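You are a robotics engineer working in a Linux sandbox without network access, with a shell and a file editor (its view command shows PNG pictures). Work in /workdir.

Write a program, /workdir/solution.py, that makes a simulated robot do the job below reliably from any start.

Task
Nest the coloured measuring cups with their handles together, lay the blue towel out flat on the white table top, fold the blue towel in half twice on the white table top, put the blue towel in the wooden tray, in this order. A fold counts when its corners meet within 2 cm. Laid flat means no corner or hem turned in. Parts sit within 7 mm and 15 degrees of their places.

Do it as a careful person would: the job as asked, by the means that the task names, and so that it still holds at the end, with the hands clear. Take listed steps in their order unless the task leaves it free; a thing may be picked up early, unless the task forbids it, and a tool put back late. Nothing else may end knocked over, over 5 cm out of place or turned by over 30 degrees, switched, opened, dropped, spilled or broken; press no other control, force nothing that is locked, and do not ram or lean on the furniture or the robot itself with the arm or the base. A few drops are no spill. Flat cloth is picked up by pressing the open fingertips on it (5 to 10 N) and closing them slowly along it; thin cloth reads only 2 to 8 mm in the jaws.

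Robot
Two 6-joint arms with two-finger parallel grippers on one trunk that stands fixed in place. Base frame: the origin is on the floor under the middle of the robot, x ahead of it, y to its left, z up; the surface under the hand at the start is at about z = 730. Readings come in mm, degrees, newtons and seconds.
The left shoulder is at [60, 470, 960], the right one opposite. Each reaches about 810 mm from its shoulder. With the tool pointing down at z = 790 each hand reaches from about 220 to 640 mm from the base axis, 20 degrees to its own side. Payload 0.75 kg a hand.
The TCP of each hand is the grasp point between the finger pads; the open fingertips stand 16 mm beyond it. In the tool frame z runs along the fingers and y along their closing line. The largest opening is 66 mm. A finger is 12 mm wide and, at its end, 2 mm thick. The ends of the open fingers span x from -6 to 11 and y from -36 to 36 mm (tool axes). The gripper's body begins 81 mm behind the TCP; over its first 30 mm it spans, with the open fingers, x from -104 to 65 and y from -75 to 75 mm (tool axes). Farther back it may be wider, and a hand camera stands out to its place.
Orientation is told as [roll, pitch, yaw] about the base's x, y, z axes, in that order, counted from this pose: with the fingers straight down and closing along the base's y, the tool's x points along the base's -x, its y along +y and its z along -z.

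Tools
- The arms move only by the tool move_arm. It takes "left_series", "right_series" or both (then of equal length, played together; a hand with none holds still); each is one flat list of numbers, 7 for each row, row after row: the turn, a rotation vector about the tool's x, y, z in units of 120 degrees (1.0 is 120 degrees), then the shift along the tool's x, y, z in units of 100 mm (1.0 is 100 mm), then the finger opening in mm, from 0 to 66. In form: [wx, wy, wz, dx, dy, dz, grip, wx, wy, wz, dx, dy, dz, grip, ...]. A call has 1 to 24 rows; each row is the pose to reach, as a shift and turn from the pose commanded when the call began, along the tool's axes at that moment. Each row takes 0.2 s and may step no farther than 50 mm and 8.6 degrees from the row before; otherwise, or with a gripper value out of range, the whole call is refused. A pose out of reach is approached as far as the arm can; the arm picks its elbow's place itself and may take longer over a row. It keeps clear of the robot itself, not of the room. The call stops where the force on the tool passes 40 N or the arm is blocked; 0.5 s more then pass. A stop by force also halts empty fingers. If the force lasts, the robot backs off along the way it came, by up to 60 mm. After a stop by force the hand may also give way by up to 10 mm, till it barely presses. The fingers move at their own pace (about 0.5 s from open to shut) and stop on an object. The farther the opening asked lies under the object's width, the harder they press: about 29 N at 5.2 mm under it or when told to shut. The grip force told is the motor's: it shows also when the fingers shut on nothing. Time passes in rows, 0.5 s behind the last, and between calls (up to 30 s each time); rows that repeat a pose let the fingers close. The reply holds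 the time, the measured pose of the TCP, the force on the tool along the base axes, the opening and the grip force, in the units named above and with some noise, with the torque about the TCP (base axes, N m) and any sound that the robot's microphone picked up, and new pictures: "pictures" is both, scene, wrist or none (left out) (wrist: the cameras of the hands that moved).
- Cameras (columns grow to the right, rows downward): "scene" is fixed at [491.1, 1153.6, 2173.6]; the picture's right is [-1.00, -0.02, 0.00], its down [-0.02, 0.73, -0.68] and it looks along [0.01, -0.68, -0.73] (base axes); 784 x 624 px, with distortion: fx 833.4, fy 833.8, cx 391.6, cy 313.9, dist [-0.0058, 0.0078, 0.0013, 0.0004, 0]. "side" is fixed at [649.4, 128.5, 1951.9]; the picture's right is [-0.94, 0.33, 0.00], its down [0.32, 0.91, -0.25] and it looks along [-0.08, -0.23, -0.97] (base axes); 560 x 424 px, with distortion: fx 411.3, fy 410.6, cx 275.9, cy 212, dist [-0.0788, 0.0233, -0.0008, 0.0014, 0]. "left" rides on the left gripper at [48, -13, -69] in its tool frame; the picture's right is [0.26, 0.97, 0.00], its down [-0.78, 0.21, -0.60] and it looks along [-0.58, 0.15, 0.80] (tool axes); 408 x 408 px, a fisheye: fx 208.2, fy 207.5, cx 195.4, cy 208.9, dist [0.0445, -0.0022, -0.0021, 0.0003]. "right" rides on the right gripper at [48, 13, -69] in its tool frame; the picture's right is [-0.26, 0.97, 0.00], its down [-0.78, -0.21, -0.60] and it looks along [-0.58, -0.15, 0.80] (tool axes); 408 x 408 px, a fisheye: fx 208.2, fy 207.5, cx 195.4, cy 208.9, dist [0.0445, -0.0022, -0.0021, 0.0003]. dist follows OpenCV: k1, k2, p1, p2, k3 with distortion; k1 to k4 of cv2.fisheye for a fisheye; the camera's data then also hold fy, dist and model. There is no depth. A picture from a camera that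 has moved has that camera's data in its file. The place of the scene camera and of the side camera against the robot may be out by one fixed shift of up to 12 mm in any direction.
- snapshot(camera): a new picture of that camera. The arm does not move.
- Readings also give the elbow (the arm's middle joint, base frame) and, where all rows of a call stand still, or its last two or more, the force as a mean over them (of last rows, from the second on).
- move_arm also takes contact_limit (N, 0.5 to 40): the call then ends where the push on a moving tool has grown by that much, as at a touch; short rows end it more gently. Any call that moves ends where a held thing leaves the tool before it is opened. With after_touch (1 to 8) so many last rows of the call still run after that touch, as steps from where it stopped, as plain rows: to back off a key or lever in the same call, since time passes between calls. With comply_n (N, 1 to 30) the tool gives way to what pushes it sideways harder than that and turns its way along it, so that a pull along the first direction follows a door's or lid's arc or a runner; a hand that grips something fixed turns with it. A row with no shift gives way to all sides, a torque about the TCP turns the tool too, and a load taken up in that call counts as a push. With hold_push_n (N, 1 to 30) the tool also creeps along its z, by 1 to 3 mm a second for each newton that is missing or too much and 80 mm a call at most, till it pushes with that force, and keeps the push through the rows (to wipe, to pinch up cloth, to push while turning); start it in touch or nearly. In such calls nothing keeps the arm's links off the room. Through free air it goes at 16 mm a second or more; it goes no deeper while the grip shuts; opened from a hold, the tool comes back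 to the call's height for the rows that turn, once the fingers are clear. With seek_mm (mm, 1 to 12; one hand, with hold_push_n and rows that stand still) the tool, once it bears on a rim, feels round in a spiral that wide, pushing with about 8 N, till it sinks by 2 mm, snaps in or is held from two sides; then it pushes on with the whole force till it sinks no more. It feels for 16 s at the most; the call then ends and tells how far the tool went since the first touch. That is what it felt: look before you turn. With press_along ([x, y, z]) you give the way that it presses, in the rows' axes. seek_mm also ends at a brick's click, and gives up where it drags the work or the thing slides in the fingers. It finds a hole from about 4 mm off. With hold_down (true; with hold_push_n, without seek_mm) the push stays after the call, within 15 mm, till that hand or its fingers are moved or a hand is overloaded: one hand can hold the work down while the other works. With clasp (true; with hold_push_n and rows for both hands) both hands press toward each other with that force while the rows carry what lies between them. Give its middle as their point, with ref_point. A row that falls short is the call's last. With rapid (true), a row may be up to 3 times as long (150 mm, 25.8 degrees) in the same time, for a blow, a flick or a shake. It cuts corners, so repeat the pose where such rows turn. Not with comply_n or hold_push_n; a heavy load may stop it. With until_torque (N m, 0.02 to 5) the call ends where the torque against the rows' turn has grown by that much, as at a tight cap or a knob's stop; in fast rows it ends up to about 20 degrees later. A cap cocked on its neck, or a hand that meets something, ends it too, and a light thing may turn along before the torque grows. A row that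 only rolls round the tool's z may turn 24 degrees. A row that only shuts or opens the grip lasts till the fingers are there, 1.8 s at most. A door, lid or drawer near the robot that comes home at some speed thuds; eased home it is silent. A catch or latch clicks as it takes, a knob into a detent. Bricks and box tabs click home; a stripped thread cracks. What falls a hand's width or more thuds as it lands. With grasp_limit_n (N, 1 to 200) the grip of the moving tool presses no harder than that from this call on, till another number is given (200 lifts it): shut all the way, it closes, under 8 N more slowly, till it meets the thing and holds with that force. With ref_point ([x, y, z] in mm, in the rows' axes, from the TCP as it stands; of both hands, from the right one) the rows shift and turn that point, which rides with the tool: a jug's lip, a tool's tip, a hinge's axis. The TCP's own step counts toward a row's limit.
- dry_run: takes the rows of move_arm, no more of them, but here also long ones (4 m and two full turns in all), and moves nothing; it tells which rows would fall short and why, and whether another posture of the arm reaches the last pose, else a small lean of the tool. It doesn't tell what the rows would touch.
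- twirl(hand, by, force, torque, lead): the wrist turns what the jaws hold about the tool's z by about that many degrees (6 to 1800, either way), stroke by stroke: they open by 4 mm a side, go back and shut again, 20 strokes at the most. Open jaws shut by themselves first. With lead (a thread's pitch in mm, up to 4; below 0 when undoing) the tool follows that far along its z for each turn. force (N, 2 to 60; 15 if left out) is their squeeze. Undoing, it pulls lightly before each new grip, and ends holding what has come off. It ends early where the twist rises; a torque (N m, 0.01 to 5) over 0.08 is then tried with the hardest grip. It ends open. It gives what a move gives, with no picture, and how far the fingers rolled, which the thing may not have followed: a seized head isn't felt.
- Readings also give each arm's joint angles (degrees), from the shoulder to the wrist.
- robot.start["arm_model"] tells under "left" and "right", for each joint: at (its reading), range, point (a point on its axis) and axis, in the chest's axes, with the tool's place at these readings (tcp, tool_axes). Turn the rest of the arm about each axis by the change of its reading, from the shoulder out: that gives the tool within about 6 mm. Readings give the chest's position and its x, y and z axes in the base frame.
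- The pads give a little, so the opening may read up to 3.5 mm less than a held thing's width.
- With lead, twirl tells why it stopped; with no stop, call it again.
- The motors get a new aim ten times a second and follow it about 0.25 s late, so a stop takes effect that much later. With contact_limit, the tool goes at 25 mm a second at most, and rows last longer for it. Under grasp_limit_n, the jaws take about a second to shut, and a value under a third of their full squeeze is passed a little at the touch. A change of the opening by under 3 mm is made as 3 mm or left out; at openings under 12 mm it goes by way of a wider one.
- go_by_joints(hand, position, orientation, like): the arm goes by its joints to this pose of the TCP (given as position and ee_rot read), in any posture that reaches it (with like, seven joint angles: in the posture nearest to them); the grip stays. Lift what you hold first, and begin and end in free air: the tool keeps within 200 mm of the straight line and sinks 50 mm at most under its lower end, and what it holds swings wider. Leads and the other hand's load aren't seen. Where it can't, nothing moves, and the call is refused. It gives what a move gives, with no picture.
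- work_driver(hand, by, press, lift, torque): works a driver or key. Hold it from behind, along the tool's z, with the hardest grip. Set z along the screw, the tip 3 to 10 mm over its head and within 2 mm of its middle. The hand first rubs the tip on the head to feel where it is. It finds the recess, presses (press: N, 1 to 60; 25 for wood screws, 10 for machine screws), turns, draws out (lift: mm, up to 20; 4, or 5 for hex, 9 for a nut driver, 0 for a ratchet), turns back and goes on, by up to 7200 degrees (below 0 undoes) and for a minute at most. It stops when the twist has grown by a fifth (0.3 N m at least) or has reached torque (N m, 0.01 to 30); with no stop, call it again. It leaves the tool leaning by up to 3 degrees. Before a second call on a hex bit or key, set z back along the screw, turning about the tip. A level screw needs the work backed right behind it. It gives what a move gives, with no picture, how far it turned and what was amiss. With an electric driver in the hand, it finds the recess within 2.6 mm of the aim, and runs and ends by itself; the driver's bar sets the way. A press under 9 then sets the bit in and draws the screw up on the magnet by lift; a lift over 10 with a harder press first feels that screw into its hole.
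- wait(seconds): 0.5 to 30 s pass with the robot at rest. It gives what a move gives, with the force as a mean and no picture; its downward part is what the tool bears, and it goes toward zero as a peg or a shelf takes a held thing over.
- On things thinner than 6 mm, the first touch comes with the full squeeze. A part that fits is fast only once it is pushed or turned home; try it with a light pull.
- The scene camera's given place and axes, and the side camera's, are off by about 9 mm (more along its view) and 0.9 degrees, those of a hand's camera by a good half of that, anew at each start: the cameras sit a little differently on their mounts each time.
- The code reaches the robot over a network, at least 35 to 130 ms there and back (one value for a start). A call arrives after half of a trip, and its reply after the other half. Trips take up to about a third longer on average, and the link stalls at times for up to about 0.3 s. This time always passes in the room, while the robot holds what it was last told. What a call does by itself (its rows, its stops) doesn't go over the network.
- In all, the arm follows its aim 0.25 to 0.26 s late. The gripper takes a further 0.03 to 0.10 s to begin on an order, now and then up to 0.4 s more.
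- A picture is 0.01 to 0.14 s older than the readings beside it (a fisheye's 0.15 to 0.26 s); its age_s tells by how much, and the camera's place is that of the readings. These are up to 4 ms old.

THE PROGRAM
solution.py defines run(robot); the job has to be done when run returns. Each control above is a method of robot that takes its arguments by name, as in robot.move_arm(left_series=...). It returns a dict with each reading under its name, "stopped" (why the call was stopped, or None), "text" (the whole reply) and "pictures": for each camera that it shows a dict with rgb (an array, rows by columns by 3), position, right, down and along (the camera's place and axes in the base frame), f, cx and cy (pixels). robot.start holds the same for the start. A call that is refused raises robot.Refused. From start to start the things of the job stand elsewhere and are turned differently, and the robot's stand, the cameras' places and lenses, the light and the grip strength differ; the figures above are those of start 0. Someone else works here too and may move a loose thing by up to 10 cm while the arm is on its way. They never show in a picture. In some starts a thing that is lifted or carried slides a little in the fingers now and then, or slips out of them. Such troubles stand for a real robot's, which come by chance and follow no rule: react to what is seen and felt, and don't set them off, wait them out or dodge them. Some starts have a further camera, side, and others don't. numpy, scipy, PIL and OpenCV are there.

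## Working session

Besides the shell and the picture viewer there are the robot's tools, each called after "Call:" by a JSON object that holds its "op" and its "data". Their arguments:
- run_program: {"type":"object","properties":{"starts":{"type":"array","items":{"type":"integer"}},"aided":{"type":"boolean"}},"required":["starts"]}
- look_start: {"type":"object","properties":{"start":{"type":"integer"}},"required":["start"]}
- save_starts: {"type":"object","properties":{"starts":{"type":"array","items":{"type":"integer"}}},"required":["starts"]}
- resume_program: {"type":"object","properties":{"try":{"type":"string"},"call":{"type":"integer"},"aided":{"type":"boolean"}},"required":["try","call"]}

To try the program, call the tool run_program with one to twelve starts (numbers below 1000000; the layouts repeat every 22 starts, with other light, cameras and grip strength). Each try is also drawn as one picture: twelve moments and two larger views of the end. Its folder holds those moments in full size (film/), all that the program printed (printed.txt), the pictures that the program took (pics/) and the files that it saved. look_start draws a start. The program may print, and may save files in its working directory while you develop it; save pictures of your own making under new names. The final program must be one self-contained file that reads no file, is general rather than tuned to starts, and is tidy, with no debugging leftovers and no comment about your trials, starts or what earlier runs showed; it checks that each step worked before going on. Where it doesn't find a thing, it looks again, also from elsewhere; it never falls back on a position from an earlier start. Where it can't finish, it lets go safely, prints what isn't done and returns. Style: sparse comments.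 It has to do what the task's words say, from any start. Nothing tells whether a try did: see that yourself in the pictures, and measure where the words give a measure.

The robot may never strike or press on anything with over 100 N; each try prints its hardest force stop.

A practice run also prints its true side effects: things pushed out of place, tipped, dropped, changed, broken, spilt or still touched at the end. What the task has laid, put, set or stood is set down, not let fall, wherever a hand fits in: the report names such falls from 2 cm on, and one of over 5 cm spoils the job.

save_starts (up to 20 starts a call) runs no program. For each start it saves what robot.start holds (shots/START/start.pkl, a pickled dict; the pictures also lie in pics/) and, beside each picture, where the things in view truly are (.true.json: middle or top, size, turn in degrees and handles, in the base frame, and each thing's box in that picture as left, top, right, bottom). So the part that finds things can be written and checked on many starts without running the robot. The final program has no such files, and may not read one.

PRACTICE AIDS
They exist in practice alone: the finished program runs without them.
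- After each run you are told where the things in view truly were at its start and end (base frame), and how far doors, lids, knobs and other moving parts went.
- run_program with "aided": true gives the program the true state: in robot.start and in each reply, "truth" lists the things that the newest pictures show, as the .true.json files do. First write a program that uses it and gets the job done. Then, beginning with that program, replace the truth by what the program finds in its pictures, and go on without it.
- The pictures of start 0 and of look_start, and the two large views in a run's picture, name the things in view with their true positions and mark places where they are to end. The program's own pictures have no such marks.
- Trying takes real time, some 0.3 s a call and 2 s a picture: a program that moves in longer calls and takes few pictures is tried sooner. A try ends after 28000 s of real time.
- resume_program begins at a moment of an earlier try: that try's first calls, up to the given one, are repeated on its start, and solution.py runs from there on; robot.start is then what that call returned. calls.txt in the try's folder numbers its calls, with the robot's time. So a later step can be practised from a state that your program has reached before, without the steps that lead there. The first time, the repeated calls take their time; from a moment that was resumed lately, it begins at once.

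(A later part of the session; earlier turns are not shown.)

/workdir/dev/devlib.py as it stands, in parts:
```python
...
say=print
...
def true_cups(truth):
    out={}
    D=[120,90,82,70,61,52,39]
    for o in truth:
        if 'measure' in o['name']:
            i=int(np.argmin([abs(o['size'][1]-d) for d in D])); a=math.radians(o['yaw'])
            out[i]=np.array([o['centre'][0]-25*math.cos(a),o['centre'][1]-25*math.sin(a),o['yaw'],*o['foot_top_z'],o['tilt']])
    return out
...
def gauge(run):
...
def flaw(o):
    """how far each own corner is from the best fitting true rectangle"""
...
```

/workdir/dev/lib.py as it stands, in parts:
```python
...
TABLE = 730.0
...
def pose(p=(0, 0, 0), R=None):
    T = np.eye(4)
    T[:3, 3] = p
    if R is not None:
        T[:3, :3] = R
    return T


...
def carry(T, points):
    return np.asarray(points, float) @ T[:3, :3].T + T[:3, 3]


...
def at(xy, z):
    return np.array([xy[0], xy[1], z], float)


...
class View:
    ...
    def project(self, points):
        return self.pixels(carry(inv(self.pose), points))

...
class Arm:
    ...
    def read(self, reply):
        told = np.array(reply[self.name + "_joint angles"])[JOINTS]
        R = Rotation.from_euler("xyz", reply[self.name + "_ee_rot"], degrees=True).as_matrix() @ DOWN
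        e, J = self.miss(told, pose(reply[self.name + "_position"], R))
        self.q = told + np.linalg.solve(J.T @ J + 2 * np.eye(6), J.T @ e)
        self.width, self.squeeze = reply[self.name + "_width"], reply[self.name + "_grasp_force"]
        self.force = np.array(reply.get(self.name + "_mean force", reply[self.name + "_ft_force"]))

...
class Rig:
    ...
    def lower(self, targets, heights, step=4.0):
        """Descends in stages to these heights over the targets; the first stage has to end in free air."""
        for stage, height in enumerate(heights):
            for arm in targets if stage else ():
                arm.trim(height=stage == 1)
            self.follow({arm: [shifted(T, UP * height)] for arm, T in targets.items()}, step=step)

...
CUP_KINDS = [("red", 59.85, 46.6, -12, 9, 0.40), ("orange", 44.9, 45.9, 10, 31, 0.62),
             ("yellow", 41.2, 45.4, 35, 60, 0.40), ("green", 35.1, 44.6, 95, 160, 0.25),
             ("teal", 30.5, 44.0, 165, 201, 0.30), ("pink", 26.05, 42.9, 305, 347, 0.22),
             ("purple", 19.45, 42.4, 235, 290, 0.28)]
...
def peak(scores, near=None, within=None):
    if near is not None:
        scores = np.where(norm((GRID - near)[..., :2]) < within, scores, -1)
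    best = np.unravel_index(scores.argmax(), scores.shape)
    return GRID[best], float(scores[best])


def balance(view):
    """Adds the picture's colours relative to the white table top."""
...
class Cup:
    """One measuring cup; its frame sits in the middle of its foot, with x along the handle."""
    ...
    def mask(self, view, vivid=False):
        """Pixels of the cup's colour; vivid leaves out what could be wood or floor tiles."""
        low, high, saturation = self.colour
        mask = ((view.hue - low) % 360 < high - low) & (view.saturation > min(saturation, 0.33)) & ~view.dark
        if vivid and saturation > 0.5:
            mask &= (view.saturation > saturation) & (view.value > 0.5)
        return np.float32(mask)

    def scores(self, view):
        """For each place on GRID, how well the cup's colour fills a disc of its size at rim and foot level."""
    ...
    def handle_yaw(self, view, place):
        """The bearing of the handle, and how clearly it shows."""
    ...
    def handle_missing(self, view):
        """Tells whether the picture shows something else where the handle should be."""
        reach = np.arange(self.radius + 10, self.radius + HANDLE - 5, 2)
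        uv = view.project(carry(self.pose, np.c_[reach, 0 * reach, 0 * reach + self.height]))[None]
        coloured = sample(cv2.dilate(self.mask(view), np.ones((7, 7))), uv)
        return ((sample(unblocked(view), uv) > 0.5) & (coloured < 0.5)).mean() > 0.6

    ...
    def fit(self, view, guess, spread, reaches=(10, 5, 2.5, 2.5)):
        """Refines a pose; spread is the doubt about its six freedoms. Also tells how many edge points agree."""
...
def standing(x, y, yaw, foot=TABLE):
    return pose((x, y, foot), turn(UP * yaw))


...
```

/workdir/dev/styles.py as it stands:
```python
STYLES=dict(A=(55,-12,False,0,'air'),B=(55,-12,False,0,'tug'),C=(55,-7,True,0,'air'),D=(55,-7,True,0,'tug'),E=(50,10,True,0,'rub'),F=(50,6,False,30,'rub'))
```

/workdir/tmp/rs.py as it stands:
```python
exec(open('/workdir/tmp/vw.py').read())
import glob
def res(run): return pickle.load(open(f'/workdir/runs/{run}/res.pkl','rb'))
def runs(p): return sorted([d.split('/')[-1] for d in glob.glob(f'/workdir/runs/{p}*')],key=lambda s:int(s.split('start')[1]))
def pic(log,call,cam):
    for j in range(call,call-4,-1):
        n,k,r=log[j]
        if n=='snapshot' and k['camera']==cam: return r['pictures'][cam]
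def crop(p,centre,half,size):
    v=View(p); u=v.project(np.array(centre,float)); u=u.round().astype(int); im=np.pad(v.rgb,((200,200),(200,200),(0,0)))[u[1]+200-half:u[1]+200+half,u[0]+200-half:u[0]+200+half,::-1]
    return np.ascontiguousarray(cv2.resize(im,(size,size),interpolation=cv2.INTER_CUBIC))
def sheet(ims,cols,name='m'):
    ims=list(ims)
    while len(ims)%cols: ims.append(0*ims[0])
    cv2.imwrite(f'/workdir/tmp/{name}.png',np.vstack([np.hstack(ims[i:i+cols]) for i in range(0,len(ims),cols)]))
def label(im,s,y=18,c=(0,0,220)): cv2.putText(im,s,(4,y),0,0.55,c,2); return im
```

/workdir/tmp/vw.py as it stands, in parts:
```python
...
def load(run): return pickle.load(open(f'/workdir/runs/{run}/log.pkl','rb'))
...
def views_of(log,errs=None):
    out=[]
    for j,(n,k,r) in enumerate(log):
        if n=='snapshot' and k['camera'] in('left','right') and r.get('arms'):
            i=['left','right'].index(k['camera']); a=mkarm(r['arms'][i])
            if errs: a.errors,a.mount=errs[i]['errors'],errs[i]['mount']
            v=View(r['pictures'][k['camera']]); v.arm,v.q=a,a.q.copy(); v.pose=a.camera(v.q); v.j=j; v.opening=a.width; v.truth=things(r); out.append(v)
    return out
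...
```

View /workdir/tmp/m.png

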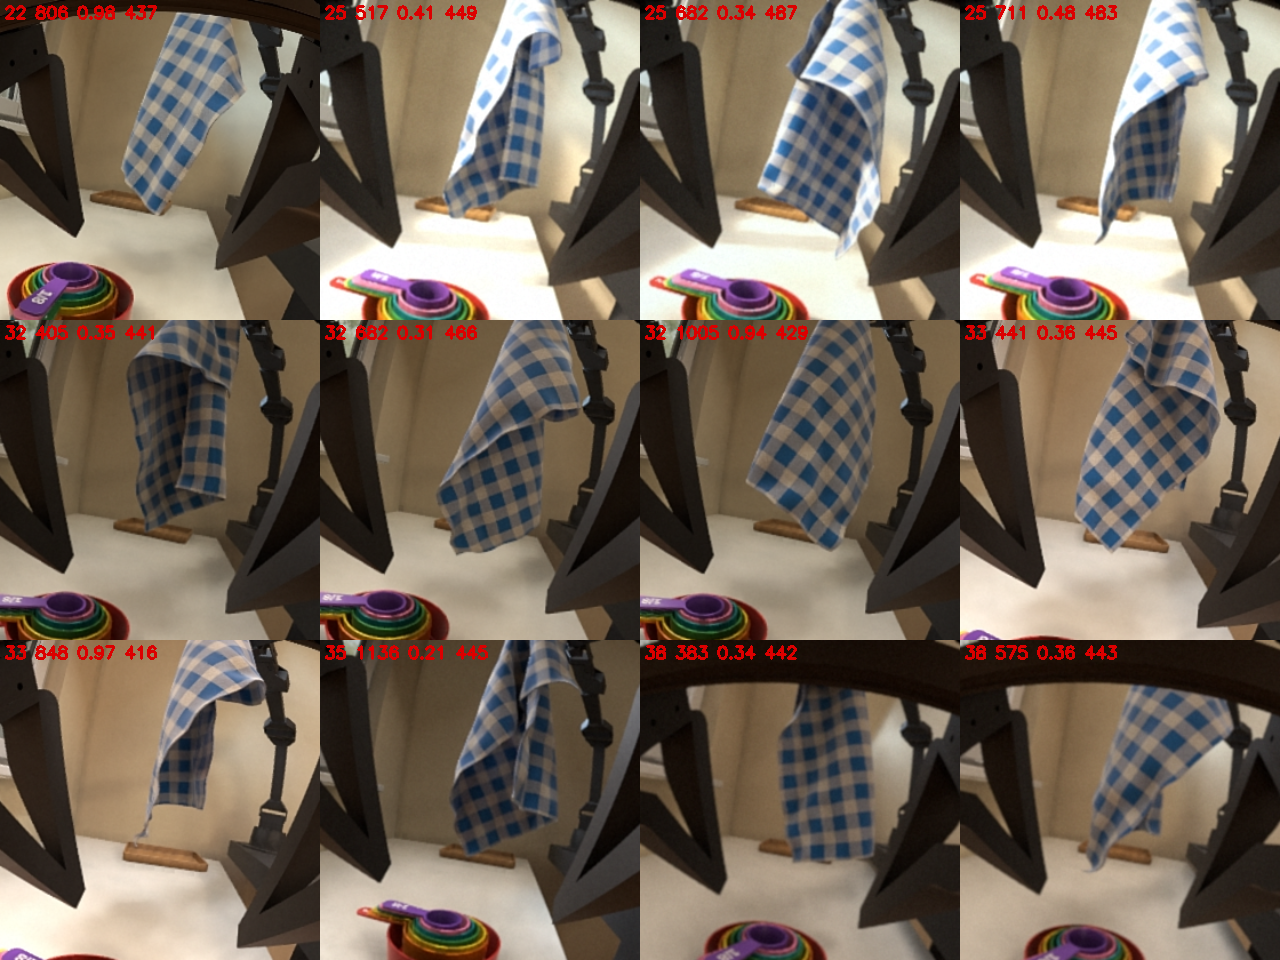

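```bash
cd /workdir && cat > tmp/ly.py <<'E'
exec(open('/workdir/tmp/rs.py').read()); exec(open('/workdir/dev/styles.py').read())
def lays(p):
    out=[]
    for run in runs(p):
        R=res(run); S=[r for r in R if r['label']=='scan']
        for a,b in zip(S,S[1:]):
            if isinstance(b['used'],tuple) and b['truth']:
                k=next(k for k,v in STYLES.items() if v==b['used'][0]); near=bool(b['used'][1])
                mid={r['label']:r for r in R if a['call']<r['call']<=b['call'] and r['label'] in('hanging','landed')}
                out.append(dict(run=run,k=k,near=near,a=a,b=b,**mid))
    return out
E
python3 - <<'E' 2>&1 | cut -c1-230
exec(open('/workdir/tmp/ly.py').read())
L=lays('050')
for x in sorted(L,key=lambda x:(x['k'],not x['near'])):
    o=[0,1,2,3] if x['near'] else [2,3,0,1]
    f=lambda r:'%3d %3d |%3d %3d'%tuple(flaw(r)[o]) if r else '?'
    say(x['k'] if x['near'] else x['k'].lower(),x['run'][9:],'%4d'%x['b']['call'],'before',f(x['a']['truth']),' landed',f(x['landed']['o']),' after',f(x['b']['truth']),x['b']['truth']['lies_open'],x['b']['truth']['top_z'],x['landed']['w'],np.round(x['b']['flaws']))
E
```

```text
A 30  549 before   8  25 | 50   1  landed   0  38 | 51  26  after   1  19 | 22   2 0.97 749.0 [2.2, 1.9] [20. 14.]
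A 33  781 before 102 132 |  0  55  landed  66  49 |  3   2  after  19   1 |  0   8 0.97 744.0 [2.1, 10.7] [10.  4.]
A 35  708 before   2   4 | 13  12  landed  37  35 |  1   3  after  12  24 |  0   7 0.99 749.0 [1.6, 2.3] [13.  6.]
A 36  575 before  84   0 | 50 118  landed  44   1 | 14  45  after  12  13 |  1  29 0.97 748.0 [2.0, 2.8] [19.  8.]
A 38  675 before 116  90 |  1  11  landed  78  59 |  1   7  after  76  41 |  2   3 0.89 750.0 [2.7, 3.1] [49.  8.]
a 22  643 before   1   9 | 89  62  landed  42  34 |  0  50  after   2  14 |  1  42 0.96 749.0 [1.8, 2.4] [52.  1.]
a 30  813 before   1   8 | 46  54  landed  19  34 | 36   1  after   2  15 | 20   2 1.0 745.0 [2.8, 1.9] [ 9. 10.]
a 32  980 before  13   1 |  1  50  landed  61  56 |  2   3  after  51   8 |  3   2 0.95 747.0 [2.0, 1.8] [15. 12.]
a 33  823 before   0   8 | 19   1  landed   1  59 | 38   9  after   1  14 |  9   1 0.99 748.0 [2.4, 1.8] [11. 12.]
a 43  734 before   1  22 |  5   1  landed  13  36 | 24   1  after   1  18 |  2   3 0.99 753.0 [2.0, 2.0] [8. 6.]
B 30  581 before   1  19 | 22   2  landed   0  62 | 49  25  after   1  36 | 22   1 0.97 749.0 [1.6, 1.9] [40. 16.]
B 30  926 before  24   1 |  9  18  landed  39  26 |  0  20  after  15   1 |  1  12 0.98 745.0 [2.2, 1.9] [11. 14.]
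B 32  952 before   2  22 | 36   2  landed   1  47 | 38  19  after   1  50 | 13   1 0.96 745.0 [1.8, 2.2] [27. 12.]
B 35  795 before   7   1 |  6   2  landed  54   1 | 20  35  after  20   3 |  2   2 0.98 749.0 [2.0, 2.3] [20.  3.]
B 35  982 before   0   3 |157 120  landed   1  47 | 48  18  after   1  18 |  9   0 0.95 750.0 [1.8, 2.2] [13.  3.]
B 36  790 before  28  17 |  1   1  landed  34  36 |  1   1  after   3   2 |  2   2 1.0 741.0 [2.0, 2.8] [10.  4.]
B 43  775 before   2   3 |  1  18  landed  33  15 |  1  31  after  33   3 |  2  16 0.99 754.0 [2.5, 2.2] [28. 11.]
b 22  751 before   0   4 |  4  40  landed  41   0 | 18  61  after  18   1 |  1  29 0.98 743.0 [1.8, 2.1] [11.  9.]
b 33  602 before   3   1 |  2  21  landed  34   9 |  1  34  after   3   3 |  4  11 1.0 743.0 [2.4, 2.4] [12. 14.]
b 38  735 before   1   1 |  3  45  landed  36   1 | 17  36  after  30   1 |  1   2 0.98 739.0 [2.0, 2.4] [15. 17.]
C 22  791 before   1  29 | 18   1  landed  35  53 |  0   0  after   5  43 |  2   0 0.99 747.0 [2.1, 2.7] [28.  4.]
C 25 1016 before   0  66 | 34  85  landed  53  53 |  1   1  after   7  10 | 11   1 0.96 746.0 [1.6, 2.6] [19.  9.]
C 33  559 before   6   6 | 67   1  landed  34  48 |  0   1  after   2  21 |  3   1 0.97 746.0 [1.9, 2.8] [12. 14.]
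C 38  838 before   3   6 | 32   5  landed  52  37 | 26   0  after   4  14 | 26   2 0.99 743.0 [2.0, 2.7] [ 9. 11.]
C 38  906 before   1  13 | 35   6  landed  52  42 | 26   0  after   4  13 | 29   3 0.98 744.0 [2.0, 2.7] [10. 11.]
C 43  880 before   1   7 |  0  16  landed  33  38 |  1  13  after  10   7 |  2  26 0.98 755.0 [2.0, 1.6] [11. 13.]
c 30  722 before   3   7 |  6   1  landed  49  53 |  2   1  after   6  18 | 13   1 0.97 744.0 [2.5, 1.9] [ 9. 12.]
c 30  894 before   0  12 | 21   0  landed  53  49 | 14   0  after   9  18 | 24   1 0.99 746.0 [2.8, 2.2] [14. 12.]
c 32  920 before  15   0 | 24  52  landed  52  37 |  0  18  after  36   2 |  2  22 0.98 746.0 [2.2, 2.6] [36.  9.]
c 35  668 before   5   2 |  0   1  landed  33  42 |  4   2  after  13  12 |  2   4 0.99 745.0 [1.8, 2.5] [9. 8.]
c 36  603 before   1  29 | 12  13  landed  35  44 |  2   2  after   7   6 | 26   1 0.96 747.0 [2.5, 2.0] [15. 12.]
c 43  803 before   2  16 | 33   3  landed  45  49 |  1   1  after   5  17 |  9   1 0.98 753.0 [2.5, 2.5] [13.  7.]
D 22  615 before 204 120 | 85   0  landed 112  65 |  1  13  after  89  62 |  1   9 0.87 765.0 [3.0, 2.4] [68. 16.]
D 30  489 before   0  63 | 26 113  landed  41  57 | 21   0  after   1   1 | 31   2 0.99 745.0 [1.9, 2.5] [10.  9.]
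D 30  854 before  20   2 |  2  15  landed  50  47 |  1   7  after  21   0 |  0  12 1.0 744.0 [2.8, 2.5] [11. 13.]
D 33  671 before   1  13 | 54   0  landed  38  44 | 65   0  after   1  31 | 56   1 0.99 743.0 [2.9, 2.9] [43. 19.]
D 35  824 before  20   3 |  2   2  landed  50  49 |  2   2  after  20   7 |  1   2 0.99 743.0 [1.6, 2.3] [23.  9.]
D 36  644 before  26   1 |  7   6  landed  44  57 |  1   1  after  16  11 |  1   1 0.98 747.0 [1.5, 2.0] [12. 10.]
D 38  704 before  76  41 |  2   3  landed  63  54 |  1   1  after   3  45 |  1   1 1.0 742.0 [10.9, 2.4] [23. 11.]
d 32  787 before   0  77 |122  86  landed 132 104 | 43   0  after  82 110 | 28   0 0.8 761.0 [3.4, 4.2] [75. 16.]
d 43  642 before   1  16 | 12   1  landed  48  51 |  2   2  after   2  19 |  3   1 0.98 751.0 [2.2, 2.9] [13.  3.]
E 30  785 before  28  10 |  2   8  landed  60  63 |  1  10  after  46  54 |  1   8 0.98 748.0 [2.5, 2.8] [48. 13.]
E 33  642 before   4  11 |  3   3  landed  38  49 | 50   0  after   1  13 | 54   0 0.96 747.0 [2.3, 2.2] [18. 23.]
E 36  723 before  14   0 | 14   0  landed  43  45 |  2   2  after   3   1 |  2   2 0.99 741.0 [2.5, 2.5] [7. 5.]
E 41 1075 before  21   1 |312  46  landed  50  69 |  2   2  after   0  13 |  4   2 0.98 743.0 [3.0, 3.0] [9. 3.]
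E 43  601 before 156   0 | 64 155  landed  62  64 |  1   9  after  12   1 |  1  16 0.98 753.0 [2.5, 2.5] [7. 3.]
e 22  671 before   2  14 |  1  42  landed  68  74 |  0  20  after  18  11 |  1  29 0.97 744.0 [2.1, 3.3] [28. 15.]
e 35  748 before   0   7 | 12  24  landed  51  44 |  3   2  after   6   2 |  7   1 1.0 748.0 [2.5, 2.2] [15.  7.]
e 35  903 before  25   0 | 54   0  landed  41  20 | 52   0  after   6   1 | 44   1 0.98 744.0 [2.5, 2.5] [18. 21.]
e 38  878 before  26   2 |  4  14  landed  62  60 |  1   1  after  35   6 |  1  13 0.99 744.0 [3.1, 2.4] [18. 14.]
F 22  723 before   2  60 | 18   2  landed  25  52 | 21   0  after   4  40 |  0   4 0.99 747.0 [2.4, 1.8] [38.  3.]
F 30  682 before  13   0 |149 129  landed  35   1 | 14  42  after   6   1 |  3   7 0.99 742.0 [2.8, 2.5] [ 7. 10.]
F 32  892 before   0 105 |152  92  landed  45  93 | 38   0  after  24  52 | 15   0 0.87 762.0 [2.4, 2.8] [34.  5.]
F 33  514 before 303  81 | 19   1  landed  28  43 | 99   1  after   5   2 | 67   3 0.95 750.0 [2.3, 2.4] [31.  7.]
F 35  628 before   1   1 |108 110  landed  23   1 | 17  46  after   0   1 |  5   2 0.99 740.0 [2.3, 2.3] [10.  3.]
F 38  775 before   1   2 | 30   1  landed  14  45 | 50   1  after   7   1 | 25   2 1.0 736.0 [2.4, 2.7] [10. 10.]
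F 43  682 before   3   1 |  2  19  landed  46  42 |  0  34  after   5   1 |  1  22 0.99 755.0 [2.0, 2.7] [10. 10.]
F 43  846 before   9   1 |  5  17  landed  22   0 | 24  54  after   1   7 |  0  16 1.0 756.0 [2.3, 2.0] [12. 12.]
f 30  973 before   1  31 | 17   1  landed  15  55 | 42   1  after   4  15 | 25   1 0.97 748.0 [2.5, 1.6] [18. 11.]
f 36  683 before   1   1 | 16  11  landed  68  37 |  0   3  after  14   0 | 14   0 0.98 746.0 [3.0, 3.0] [13.  7.]
f 38  945 before  29   3 |  4  13  landed  62  63 |  1   4  after  44  60 |  0   4 0.88 755.0 [2.0, 2.7] [39. 12.]
```

```bash
cd /workdir && cat > tmp/cl.py <<'E'
exec(open('/workdir/tmp/ly.py').read())
import sys
def closeups(p,only=None):
  for run in runs(p):
    R=res(run); C=[r for r in R if r['label']=='closeups']
    if not C or only and int(run[9:]) not in only: continue
    log=load(run); V=views_of(log)
    for r in C:
        s=[x for x in R if x['label']=='scan' and x['call']<r['call']][-1]; vs=[v for v in V if s['call']<v.j<=r['call']]
        c=np.array(s['truth']['own_corners']); order=sorted(range(4),key=lambda k:(c[k,0]>c[:,0].mean(),-c[k,1]))
        for v,i in zip(vs,(2,3,0,1)):
            yield run,r,s,v,order[i],c[order[i]],r['flaw'][i]
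if __name__=='__main__':
    ims=[]
    for run,r,s,v,k,c,f in closeups('050'):
        if f>=11:
            u=v.project(c).round().astype(int); h=55; im=np.pad(v.rgb,((200,200),(200,200),(0,0)))[u[1]+200-h:u[1]+200+h,u[0]+200-h:u[0]+200+h,::-1]
            ims.append(label(np.ascontiguousarray(cv2.resize(im,(215,215),interpolation=cv2.INTER_CUBIC)),f"{run[9:]} {r['call']} c{k} f{f} z{c[2]-730:.0f}"))
    say(len(ims)); sheet(ims[:36],6)
E
python3 tmp/cl.py
```

```text
37
```

View /workdir/tmp/m.png

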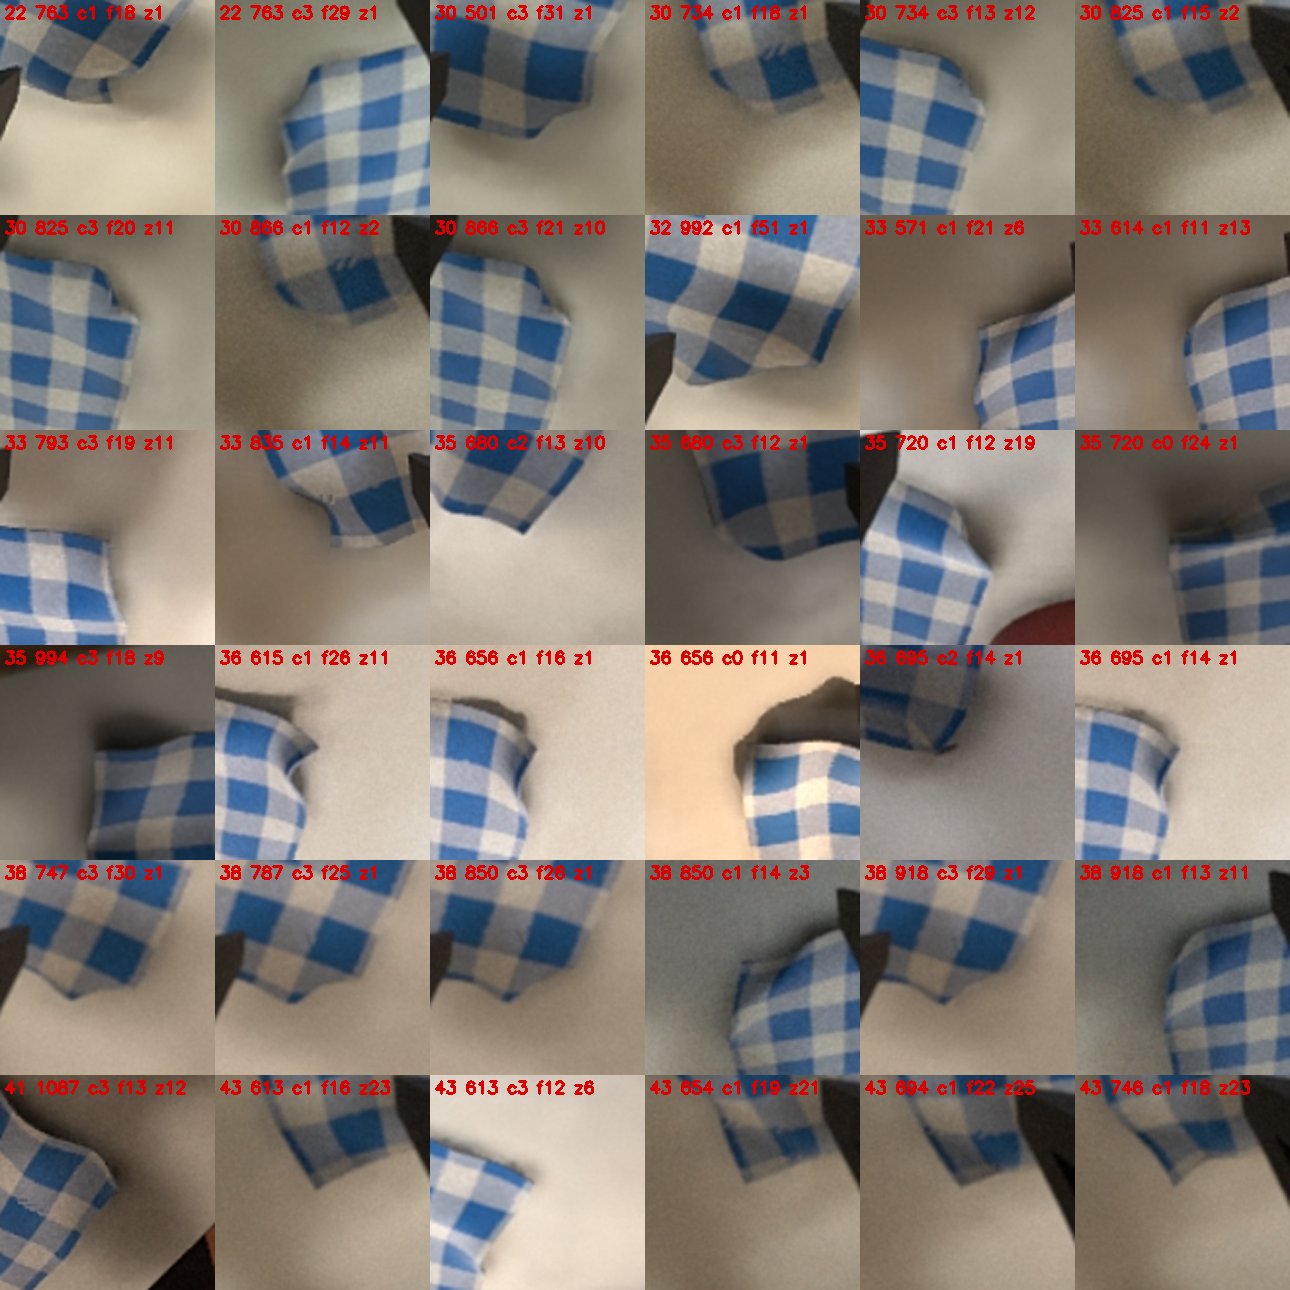

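```bash
cd /workdir && sed -n 1,250p src/p3_sight.py; diff <(sed -n 1,250p src_049/p3_sight.py) <(sed -n 1,250p src/p3_sight.py) | grep '^<' | head -60
```

```text
# ---------------------------------------------------------------- seeing the cups

# name, radius, height, hue range, least saturation; largest first
CUP_KINDS = [("red", 59.85, 46.6, -12, 9, 0.40), ("orange", 44.9, 45.9, 10, 31, 0.62),
             ("yellow", 41.2, 45.4, 35, 60, 0.40), ("green", 35.1, 44.6, 95, 160, 0.25),
             ("teal", 30.5, 44.0, 165, 201, 0.30), ("pink", 26.05, 42.9, 305, 347, 0.22),
             ("purple", 19.45, 42.4, 235, 290, 0.28)]
HANDLE = 50.0
WALL = 2.0
CELL = 2.0
GRID = np.stack(np.meshgrid(np.arange(100, 920, CELL), np.arange(-420, 440, CELL), [TABLE]), -1)[:, :, 0]


def peak(scores, near=None, within=None):
    if near is not None:
        scores = np.where(norm((GRID - near)[..., :2]) < within, scores, -1)
    best = np.unravel_index(scores.argmax(), scores.shape)
    return GRID[best], float(scores[best])


def balance(view):
    """Adds the picture's colours relative to the white table top."""
    height, width = view.rgb.shape[:2]
    uv = np.stack(np.meshgrid(np.arange(4, width, 4), np.arange(4, height, 4)), -1).reshape(-1, 2)
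    x, y, _ = view.on_plane(uv, TABLE).T
    colours = view.rgb[uv[:, 1], uv[:, 0]].astype(float)
    bright = colours.max(1)
    pale = (colours.min(1) > 0.55 * bright) & (bright < 250) & (colours[:, 2] < 1.15 * colours[:, 0])
    on_table = pale & (x > 270) & (x < 800) & (y > -400) & (y < 240)
    pick = on_table if on_table.sum() > 60 else pale
    pick &= bright > 0.6 * np.percentile(bright[pick], 80)
    view.white = np.median(colours[pick], 0).astype(np.float32)
    view.image = cv2.GaussianBlur(view.rgb.astype(np.float32), (0, 0), 0.6) / view.white
    view.hue, view.saturation, view.value = cv2.split(cv2.cvtColor(view.image, cv2.COLOR_RGB2HSV))
    view.dark = (view.value < 0.36) & (view.saturation * view.value < 0.09)
    return view


def unblocked(view):
    """From 0 on the fingers, the lens's rim and other dark things to 1 well clear of them."""
    free = np.uint8(~cv2.morphologyEx(np.uint8(view.dark), cv2.MORPH_OPEN, np.ones((5, 5))).astype(bool))
    for side in (-1, 1):
        uv = view.pixels(carry(inv(view.arm.mount), finger_points(view.opening, side)))
        cv2.fillConvexPoly(free, cv2.convexHull(np.int32(uv)), 0)
    free[[0, -1]] = free[:, [0, -1]] = 0
    return ((cv2.distanceTransform(free, cv2.DIST_L2, 3) - 5) / 12).clip(0, 1)


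class Cup:
    """One measuring cup; its frame sits in the middle of its foot, with x along the handle."""

    def __init__(self, name, radius, height, hue_from, hue_to, saturation):
        self.name, self.radius, self.height = name, radius, height
        self.colour = hue_from, hue_to, saturation
        self.pose = None
        self.nested = self.shifted = False
        self.foot = TABLE

    def mask(self, view, vivid=False):
        """Pixels of the cup's colour; vivid leaves out what could be wood or floor tiles."""
        low, high, saturation = self.colour
        mask = ((view.hue - low) % 360 < high - low) & (view.saturation > min(saturation, 0.33)) & ~view.dark
        if vivid and saturation > 0.5:
            mask &= (view.saturation > saturation) & (view.value > 0.5)
        return np.float32(mask)

    def scores(self, view):
        """For each place on GRID, how well the cup's colour fills a disc of its size at rim and foot level."""
        mask = np.float32(binary_fill_holes(self.mask(view, vivid=True)))
        hull = sample(mask, view.project(GRID + UP * (self.foot - TABLE + self.height)))
        if not self.nested:
            hull *= sample(mask, view.project(GRID))
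        span = CELL * np.arange(-(self.radius + 12) // CELL, (self.radius + 12) // CELL + 2)
        r = np.hypot(*np.meshgrid(span, span))
        disc, ring = r < self.radius - 1, (r > self.radius + 3) & (r < self.radius + 12)
        return cv2.filter2D(hull, -1, np.float32(disc / disc.sum() - ring / ring.sum()), borderType=cv2.BORDER_CONSTANT)

    def handle_yaw(self, view, place):
        """The bearing of the handle, and how clearly it shows."""
        yaws = np.arange(0, 360, 2)
        along = np.array([heading(a) for a in yaws])[:, None, None]
        across = np.cross(UP, along)
        reach = np.arange(self.radius + 8, self.radius + HANDLE - 3, 3)[None, :, None, None]
        mask = self.mask(view)

        def cover(offsets):
            points = place + UP * self.height + along * reach + across * np.array(offsets)[:, None]
            return sample(mask, view.project(points.reshape(len(yaws), -1, 3))).mean(1)

        score = cover([-6, -3, 0, 3, 6]) - cover([-18, -14, 14, 18])
        score = (score + np.roll(score, 1) + np.roll(score, -1)) / 3
        return float(yaws[score.argmax()]), float(score.max())

    def handle_missing(self, view):
        """Tells whether the picture shows something else where the handle should be."""
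        reach = np.arange(self.radius + 10, self.radius + HANDLE - 5, 2)
        uv = view.project(carry(self.pose, np.c_[reach, 0 * reach, 0 * reach + self.height]))[None]
        coloured = sample(cv2.dilate(self.mask(view), np.ones((7, 7))), uv)
        return ((sample(unblocked(view), uv) > 0.5) & (coloured < 0.5)).mean() > 0.6

    def outline(self, eye):
        """Points of the silhouette as seen from eye, their tangents and their outward directions."""
        radius, height = self.radius, self.height
        radial = np.array([heading(a) for a in np.arange(3, 360, 6)])
        near = radial @ eye > radius
        if self.nested:
            radial, near = radial[~near], near[~near]
        points = [np.where(near[:, None], radial * (radius - 0.3) + UP * 0.3, radial * radius + UP * height)]
        tangents = [np.cross(UP, radial)]
        outward = [radial + np.where(near[:, None], -UP, UP) * 0.7]
        if not self.nested and norm(eye[:2]) > radius + 3:
            for side in (-1, 1):
                r = heading(bearing(eye) + side * math.degrees(math.acos(radius / norm(eye[:2]))))
                points.append(r * radius + UP * np.linspace(5, height - 5, 7)[:, None])
                tangents.append(np.tile(UP, (7, 1)))
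                outward.append(np.tile(r, (7, 1)))
        x = np.linspace(4, HANDLE - 9, 8)
        half = 7.1 + 3.9 * x / HANDLE
        rim = np.vstack([np.c_[x, half], np.c_[x, -half], np.c_[[HANDLE] * 3, [-3, 0, 3]]])
        rim = np.c_[rim + [radius, 0], np.full(len(rim), height)]
        out = np.array([[0, 1, 0]] * 8 + [[0, -1, 0]] * 8 + [[1, 0, 0]] * 3, float)
        rim[:, 2] -= 2.5 * (((eye - rim) * out).sum(1) > 0)
        return np.vstack(points + [rim]), np.vstack(tangents + [np.cross(UP, out)]), np.vstack(outward + [out])

    def edges(self, view, seen, reach):
        """Silhouette points, with the pixels and normals of the colour edges found within reach of them.

        seen is the cup's pose in the camera's frame.
        """
        points, tangents, outward = self.outline(inv(seen)[:3, 3])
        uv = view.pixels(carry(seen, points))
        along = view.pixels(carry(seen, points + tangents / 2)) - uv
        normals = unit(along[:, ::-1] * [1, -1])
        normals *= np.sign((normals * (view.pixels(carry(seen, points + outward / 2)) - uv)).sum(1))[:, None]
        offsets = np.arange(-reach - 3, reach + 3.01, 0.5)
        cut = sample(self.mask(view), uv[:, None] + normals[:, None] * offsets[:, None])
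        steps = np.lib.stride_tricks.sliding_window_view(cut, 13, 1) @ (np.r_[np.ones(6), 0, -np.ones(6)] / 6)
        best = (steps - 0.3 * np.abs(offsets[6:-6]) / reach).argmax(1)
        found, offset = steps[np.arange(len(uv)), best] > 0.55, offsets[6:-6][best]
        for _ in range(2):
            line = uv[:, None] + normals[:, None] * (offset[:, None] + np.arange(-3, 3.01, 0.25))[..., None]
            colours = sample(view.image, line)
            colours -= 0.75 * colours.mean(2, keepdims=True)
            inside, outside = colours[:, :3].mean(1, keepdims=True), colours[:, -3:].mean(1, keepdims=True)
            share = ((colours - outside) * (inside - outside)).sum(2) / (((inside - outside) ** 2).sum(2) + 1e-9)
            offset = offset + (share.clip(0, 1).mean(1) - 0.5) * 6.25
        found &= sample(np.float32(~view.dark), line[:, -4:]).min(1) > 0.5
        return points[found], (uv + normals * offset[:, None])[found], normals[found]

    def fit(self, view, guess, spread, reaches=(10, 5, 2.5, 2.5)):
        """Refines a pose; spread is the doubt about its six freedoms. Also tells how many edge points agree."""
        base, x = inv(view.pose) @ guess, np.zeros(6)
        for reach in reaches:
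            edges = self.edges(view, base @ nudge(x), reach)
            if len(edges[0]) < 12:
                return guess, 0
            x = robust_fit(lambda x: misfit(view, base @ nudge(x), edges) + view.arm.blur, x, spread, max(0.5, reach / 4))
        return guess @ nudge(x), int((np.abs(misfit(view, base @ nudge(x), edges)) < 1.2).sum())

    def footprint(self, T=None):
        """Points that cover the cup as seen from above, with the radius around each."""
        along = np.r_[0, self.radius + np.array([12, 26, 40])]
        return carry(self.pose if T is None else T, np.c_[along, 0 * along, 0 * along]), np.array([self.radius, 11, 12, 12])

    def nearest(self, T):
        """The least x of the cup in this pose."""
        points, radii = self.footprint(T)
        return (points[:, 0] - radii).min()

    def track(self, view, guess):
        """Takes on the pose that fits near the guess, if there is one."""
        guess = standing(*guess[:2, 3], yaw_of(guess), self.foot)
        T, agree = self.fit(view, guess, [20, 20, 1, 0.15, 0.15, 5])
        if agree >= (20 if self.nested else 35):
            self.pose = T
        return self.pose is T

    def locate(self, view, within=140):
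        """Updates the cup's pose from a picture; tells whether it was there to be seen."""
        known = self.pose
        place, score = peak(self.scores(view), None if known is None else known[:3, 3], within)
        if score > 0.45:
            yaw, clear = self.handle_yaw(view, at(place, self.foot))
            if clear > 0.45 and self.track(view, standing(*place[:2], yaw)):
                return True
        return known is not None and self.track(view, known) and not self.handle_missing(view)


def misfit(view, seen, edges):
    points, pixels, normals = edges
    return ((view.pixels(carry(seen, points)) - pixels) * normals).sum(1)


def robust_fit(residuals, x, spread, noise, rounds=4, mean=0.0):
    """Gauss-Newton fit that discounts outliers, with a Gaussian prior of the given spread about mean."""
    prior = 1 / np.asarray(spread, float) ** 2
    for _ in range(rounds):
        r = residuals(x)
        J = np.stack([(residuals(x + 0.01 * step) - r) / 0.01 for step in np.eye(len(x))], 1)
        weights = 1 / (noise**2 + r**2)
        x = x - np.linalg.solve(J.T @ (J * weights[:, None]) + np.diag(prior), J.T @ (weights * r) + prior * (x - mean))
    return x


def standing(x, y, yaw, foot=TABLE):
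    return pose((x, y, foot), turn(UP * yaw))


def yaw_of(T):
    return bearing(T[:3, 0])


def blue_of(view):
    return (view.hue > 200) & (view.hue < 235) & (view.saturation > 0.25) & ~view.dark


def stamp(image, point, radius, value):
    cell = ((point - GRID[0, 0])[:2] / CELL).round().astype(int)
    cv2.circle(image, tuple(cell.tolist()), round(radius / CELL), value, -1)


def bare_table(views, cups):
    """The cells of GRID that most views show as bare white top, or that only the cups cover."""
    discs = [(point, radius, cup.height) for cup in cups if cup.pose is not None for point, radius in zip(*cup.footprint())]
    white = seen = 0
    for view in views:
        uv, eye = view.project(GRID), view.pose[:3, 3]
        shown = sample(np.float32(~view.dark), uv)
        for point, radius, height in discs:
            for scale in 1 / (1 - np.linspace(0, height, 4) / (eye[2] - TABLE)):
                stamp(shown, eye + (point - eye) * scale, (radius + 5) * scale, 0)
        cloth = cv2.dilate(sample(np.uint8(blue_of(view)), uv), np.ones((13, 13)))
        white, seen = white + shown * sample(np.float32(view.saturation < 0.2), uv) * (cloth == 0), seen + shown
    bare = white > 0.45 * seen + 0.3
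    bare = cv2.medianBlur(np.uint8(bare | binary_fill_holes(bare) & (seen < 1)), 5)
    for point, radius, _ in discs:
        stamp(bare, point, radius + 6, 1)
    return bare


def on_grid(image, points):
    cells = (np.asarray(points).reshape(1, -1, 3)[..., :2] - GRID[0, 0, :2]) / CELL
    return np.concatenate([sample(image, part)[0] for part in np.array_split(cells, 1 + cells.shape[1] // 30000, 1)])


# ---------------------------------------------------------------- calibration

ERROR_SPREAD = np.array([1.2, 0.5, 0.6, 3.5, 3.5, 3.5, 0.6, 0.6, 0.6, 0.4, 0.4, 0.4, 5, 5, 4, 0.4, 0.4, 0.01])
TIP_CORNERS = np.array([[8.5, -33.4, 13.8], [8.5, 33.4, 13.8]])
<         return known is not None and self.track(view, known)
< def bare_table(views):
<     """The cells of GRID that most views show as bare white top."""
<     bare = seen = 0
<         uv = view.project(GRID)
<         bare = bare + sample(np.float32((view.saturation < 0.2) & ~view.dark), uv) * (cloth == 0)
<         seen = seen + sample(np.float32(~view.dark), uv)
<     return cv2.medianBlur(np.uint8(bare > 0.45 * seen + 0.3), 5)
< 
< 
< def seat_camera(arm, views):
<     """Places the hand's camera by the open fingertips, which stay put while the background changes."""
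<     grey = np.percentile([view.image.max(2) for view in views], 80, axis=0).astype(np.float32)
<     offsets = np.stack(np.meshgrid(np.arange(-36, 36, 0.25), np.arange(-36, 36, 0.25)), -1)
< 
<     def expected(x):
<         return views[0].pixels(carry(inv(arm.mount), TIP_CORNERS) - x)
< 
<     corners = []
<     for uv, other in zip(expected(0), expected(0)[::-1]):
<         patch = sample(grey, uv + offsets)
<         finger = np.uint8(patch < np.mean(np.percentile(patch, [4, 60])))
<         _, labels, stats, _ = cv2.connectedComponentsWithStats(finger)
<         points = offsets[labels == 1 + stats[1:, cv2.CC_STAT_AREA].argmax()]
<         outward = points @ unit([0.35 * np.sign(other[0] - uv[0]), -1])
<         corners.append(uv + points[outward > outward.max() - 0.3].mean(0))
<     x = robust_fit(lambda x: (expected(x) - corners).ravel(), np.zeros(3), [99] * 3, 5)
<     if np.abs(expected(x) - corners).max() < 3 and norm(x) < 25:
<         arm.mount = arm.mount @ pose(x)
< 
< 
< def calibrate(rig, cups, views):
<     """Finds the cups, and with them the errors of both arms. Returns the typical misfit in pixels."""
<     own = [rig.arms.index(view.arm) for view in views]
<     n = 2 * len(ERROR_SPREAD)
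< 
<     def cameras(x):
<         return [view.arm.camera(view.q, x[:n].reshape(2, -1)[k]) for view, k in zip(views, own)]
```

```bash
cd /workdir && grep -v "^##" runs/050_start24/dbg.txt | tail -22 | cut -c1-150; echo; grep -v "^##" runs/050_start31/dbg.txt | grep -n -m1 -B8 -A14 "nest is not" | cut -c1-150; grep -h "cannot reach\|out of reach" runs/050*/dbg.txt | sort | uniq -c; grep -h -B3 "cannot reach\|out of reach" runs/050_start36/dbg.txt | cut -c1-200 | head -12
```

```text
  down [ 0.6 -0.5  0.4] [ 1.6 -0.6  2.7]
  nest 0.1 [np.float64(2.7), np.float64(1.3), np.float64(0.7), np.float64(1.4)] 228
the pink cup is not in its place
the pink cup is not in its place
pink left 0 [ 0.1  1.1 -1.2] nest
the pink cup is not in its place
pink left 0 [ 0.2  1.  -1.5] nest
the pink cup is not in its place
pink left 0 [ 0.2  1.1 -1.1] nest
the pink cup is not in its place
pink left 0 [-0.7  1.4 -1.1] nest
the pink cup is not in its place
pink left 0 [-0.4  1.6 -1.3] nest
the pink cup is not in its place
pink left 0 [ 0.2  1.3 -1.1] nest
the pink cup is not in its place
pink left 0 [ 0.2  0.7 -1.8] nest
the pink cup is not in its place
the pink cup is not in its place
pink left 0 [ 0.2  1.6 -0.8] nest
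the pink cup is not in its place
wall 390 pics 54 sim 423

15-  outer [-0.7 -0.2  0.4] [0. 0. 0.] -1
16-  in [ 0.   0.5 -0.6] [ 1.3 -0.3  2.3]
17-  down [ 0.9  0.8 -1.2] [0.6 0.6 2.9]
18-the orange cup is not where it was put
19-the orange cup is not where it was put
20-yellow left 0 [ 0.8 -0.8  1.1] nest
21-  grasp [-0.5 -0.3  0.1] [-0.6 -0.3 -1.7]
22-  held 52 [ 1.  -1.2 -1. ] [ 1.1 -0.1  2.2] 2.1
23:the nest is not in its place
24-yellow left 0 [2.1 3.  0.6] nest
25-  grasp [-1.2  0.7 -0.9] [-1.7  0.7 -2.8]
26-  held 54 [ 0.8 -1.3 -1.8] [ 1.  -0.1 -2.6] 1.5
27-the nest is not in its place
28-the orange cup is not where it was put
29-the orange cup is not where it was put
30-the orange cup is not where it was put
31-yellow left 0 [ 1.  -0.8 -1.9] nest
32-  grasp [-0.6  0.2  0.7] [-0.6  0.8 -1.7]
33-  held 51 [-0.4 -1.3  1. ] [ 1.2 -1.2  3.6] 2.1
34-the nest is not in its place
35-yellow left 0 [ 2.1 -1.4  1.4] nest
36-  grasp [ 0.4 -1.3  0.6] [-1.3  0.3 -2.3]
37-  held 50 [-0.2 -1.6 -1.3] [ 1.8 -0.6  1.6] 1.9
```

```bash
cd /workdir && cat > tmp/cz.py <<'E'
exec(open('/workdir/tmp/rs.py').read())
def cupshow(run,name,calls,nested=False):
    log=load(run); V=[v for v in views_of(log) if calls[0]<=v.j<=calls[1]]; G=gauge(run); ims=[]
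    for v in V:
        balance(v); i=[k[0] for k in CUP_KINDS].index(name); tc=true_cups(v.truth)
        if i not in tc: continue
        cup=Cup(*CUP_KINDS[i]); cup.nested=nested; cup.foot=TABLE+4*i*nested; cup.pose=G@standing(*tc[i][:3],cup.foot)
        place,score=peak(cup.scores(v),cup.pose[:3,3],140); yaw,clear=cup.handle_yaw(v,at(place,cup.foot)); T,agree=cup.fit(v,cup.pose,[20,20,1,.15,.15,5]); miss=cup.handle_missing(v)
        u=v.project(carry(cup.pose,(cup.radius+25,0,cup.height))).round().astype(int).clip(0,407)
        say(run,v.j,'score',round(score,2),'clear',round(clear,2),'agree',agree,'missing',miss,'handle hsv',v.hue[u[1],u[0]].round(),v.saturation[u[1],u[0]].round(2),v.value[u[1],u[0]].round(2),v.white)
        im=np.ascontiguousarray(v.rgb[...,::-1]); ims+=[label(im,f'{run[9:]} {v.j}'),np.uint8(cup.mask(v)[...,None]*im*0.8+0.2*im)]
    return ims
if __name__=='__main__':
    a=cupshow('050_start24','pink',(229,250)); b=cupshow('050_start31','orange',(95,135),True)
    sheet(a[:4]+b[-4:],4)
E
python3 tmp/cz.py 2>&1 | cut -c1-200
```

```text
050_start24 232 score 0.97 clear 0.0 agree 66 missing True handle hsv 237.0 0.13 1.25 [229. 212. 186.]
050_start24 236 score 0.61 clear 0.74 agree 43 missing False handle hsv 34.0 0.42 0.08 [224. 207. 179.]
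050_start24 239 score 0.91 clear 0.37 agree 56 missing True handle hsv 220.0 0.19 1.4 [226. 205. 178.]
050_start24 243 score 0.51 clear 0.77 agree 38 missing False handle hsv 24.0 0.44 0.08 [213. 197. 171.]
050_start24 246 score 0.9 clear 0.54 agree 57 missing False handle hsv 260.0 0.12 1.22 [225. 207. 180.]
050_start24 249 score 0.94 clear 0.08 agree 54 missing True handle hsv 246.0 0.13 1.21 [230. 212. 186.]
050_start31 103 score 0.82 clear 0.26 agree 44 missing True handle hsv 36.0 0.3 1.22 [209. 188. 168.]
050_start31 107 score 0.07 clear 0.18 agree 0 missing False handle hsv 25.0 0.92 0.11 [222. 201. 173.]
050_start31 110 score 0.02 clear 0.15 agree 0 missing False handle hsv 17.0 0.36 0.11 [221. 200. 173.]
050_start31 113 score 0.78 clear 0.8 agree 47 missing False handle hsv 23.0 0.35 1.06 [232. 209. 180.]
050_start31 117 score 0.44 clear 0.17 agree 42 missing True handle hsv 169.0 0.09 1.25 [225. 201. 174.]
050_start31 121 score 0.05 clear 0.13 agree 0 missing False handle hsv 21.0 0.6 0.22 [222. 200. 172.]
050_start31 124 score 0.01 clear 0.19 agree 0 missing False handle hsv 15.0 0.26 0.14 [222. 202. 176.]
050_start31 127 score 0.79 clear 0.92 agree 48 missing False handle hsv 23.0 0.41 1.07 [228. 207. 178.]
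050_start31 131 score 0.74 clear 0.78 agree 63 missing False handle hsv 36.0 0.13 1.14 [223. 204. 182.]
```

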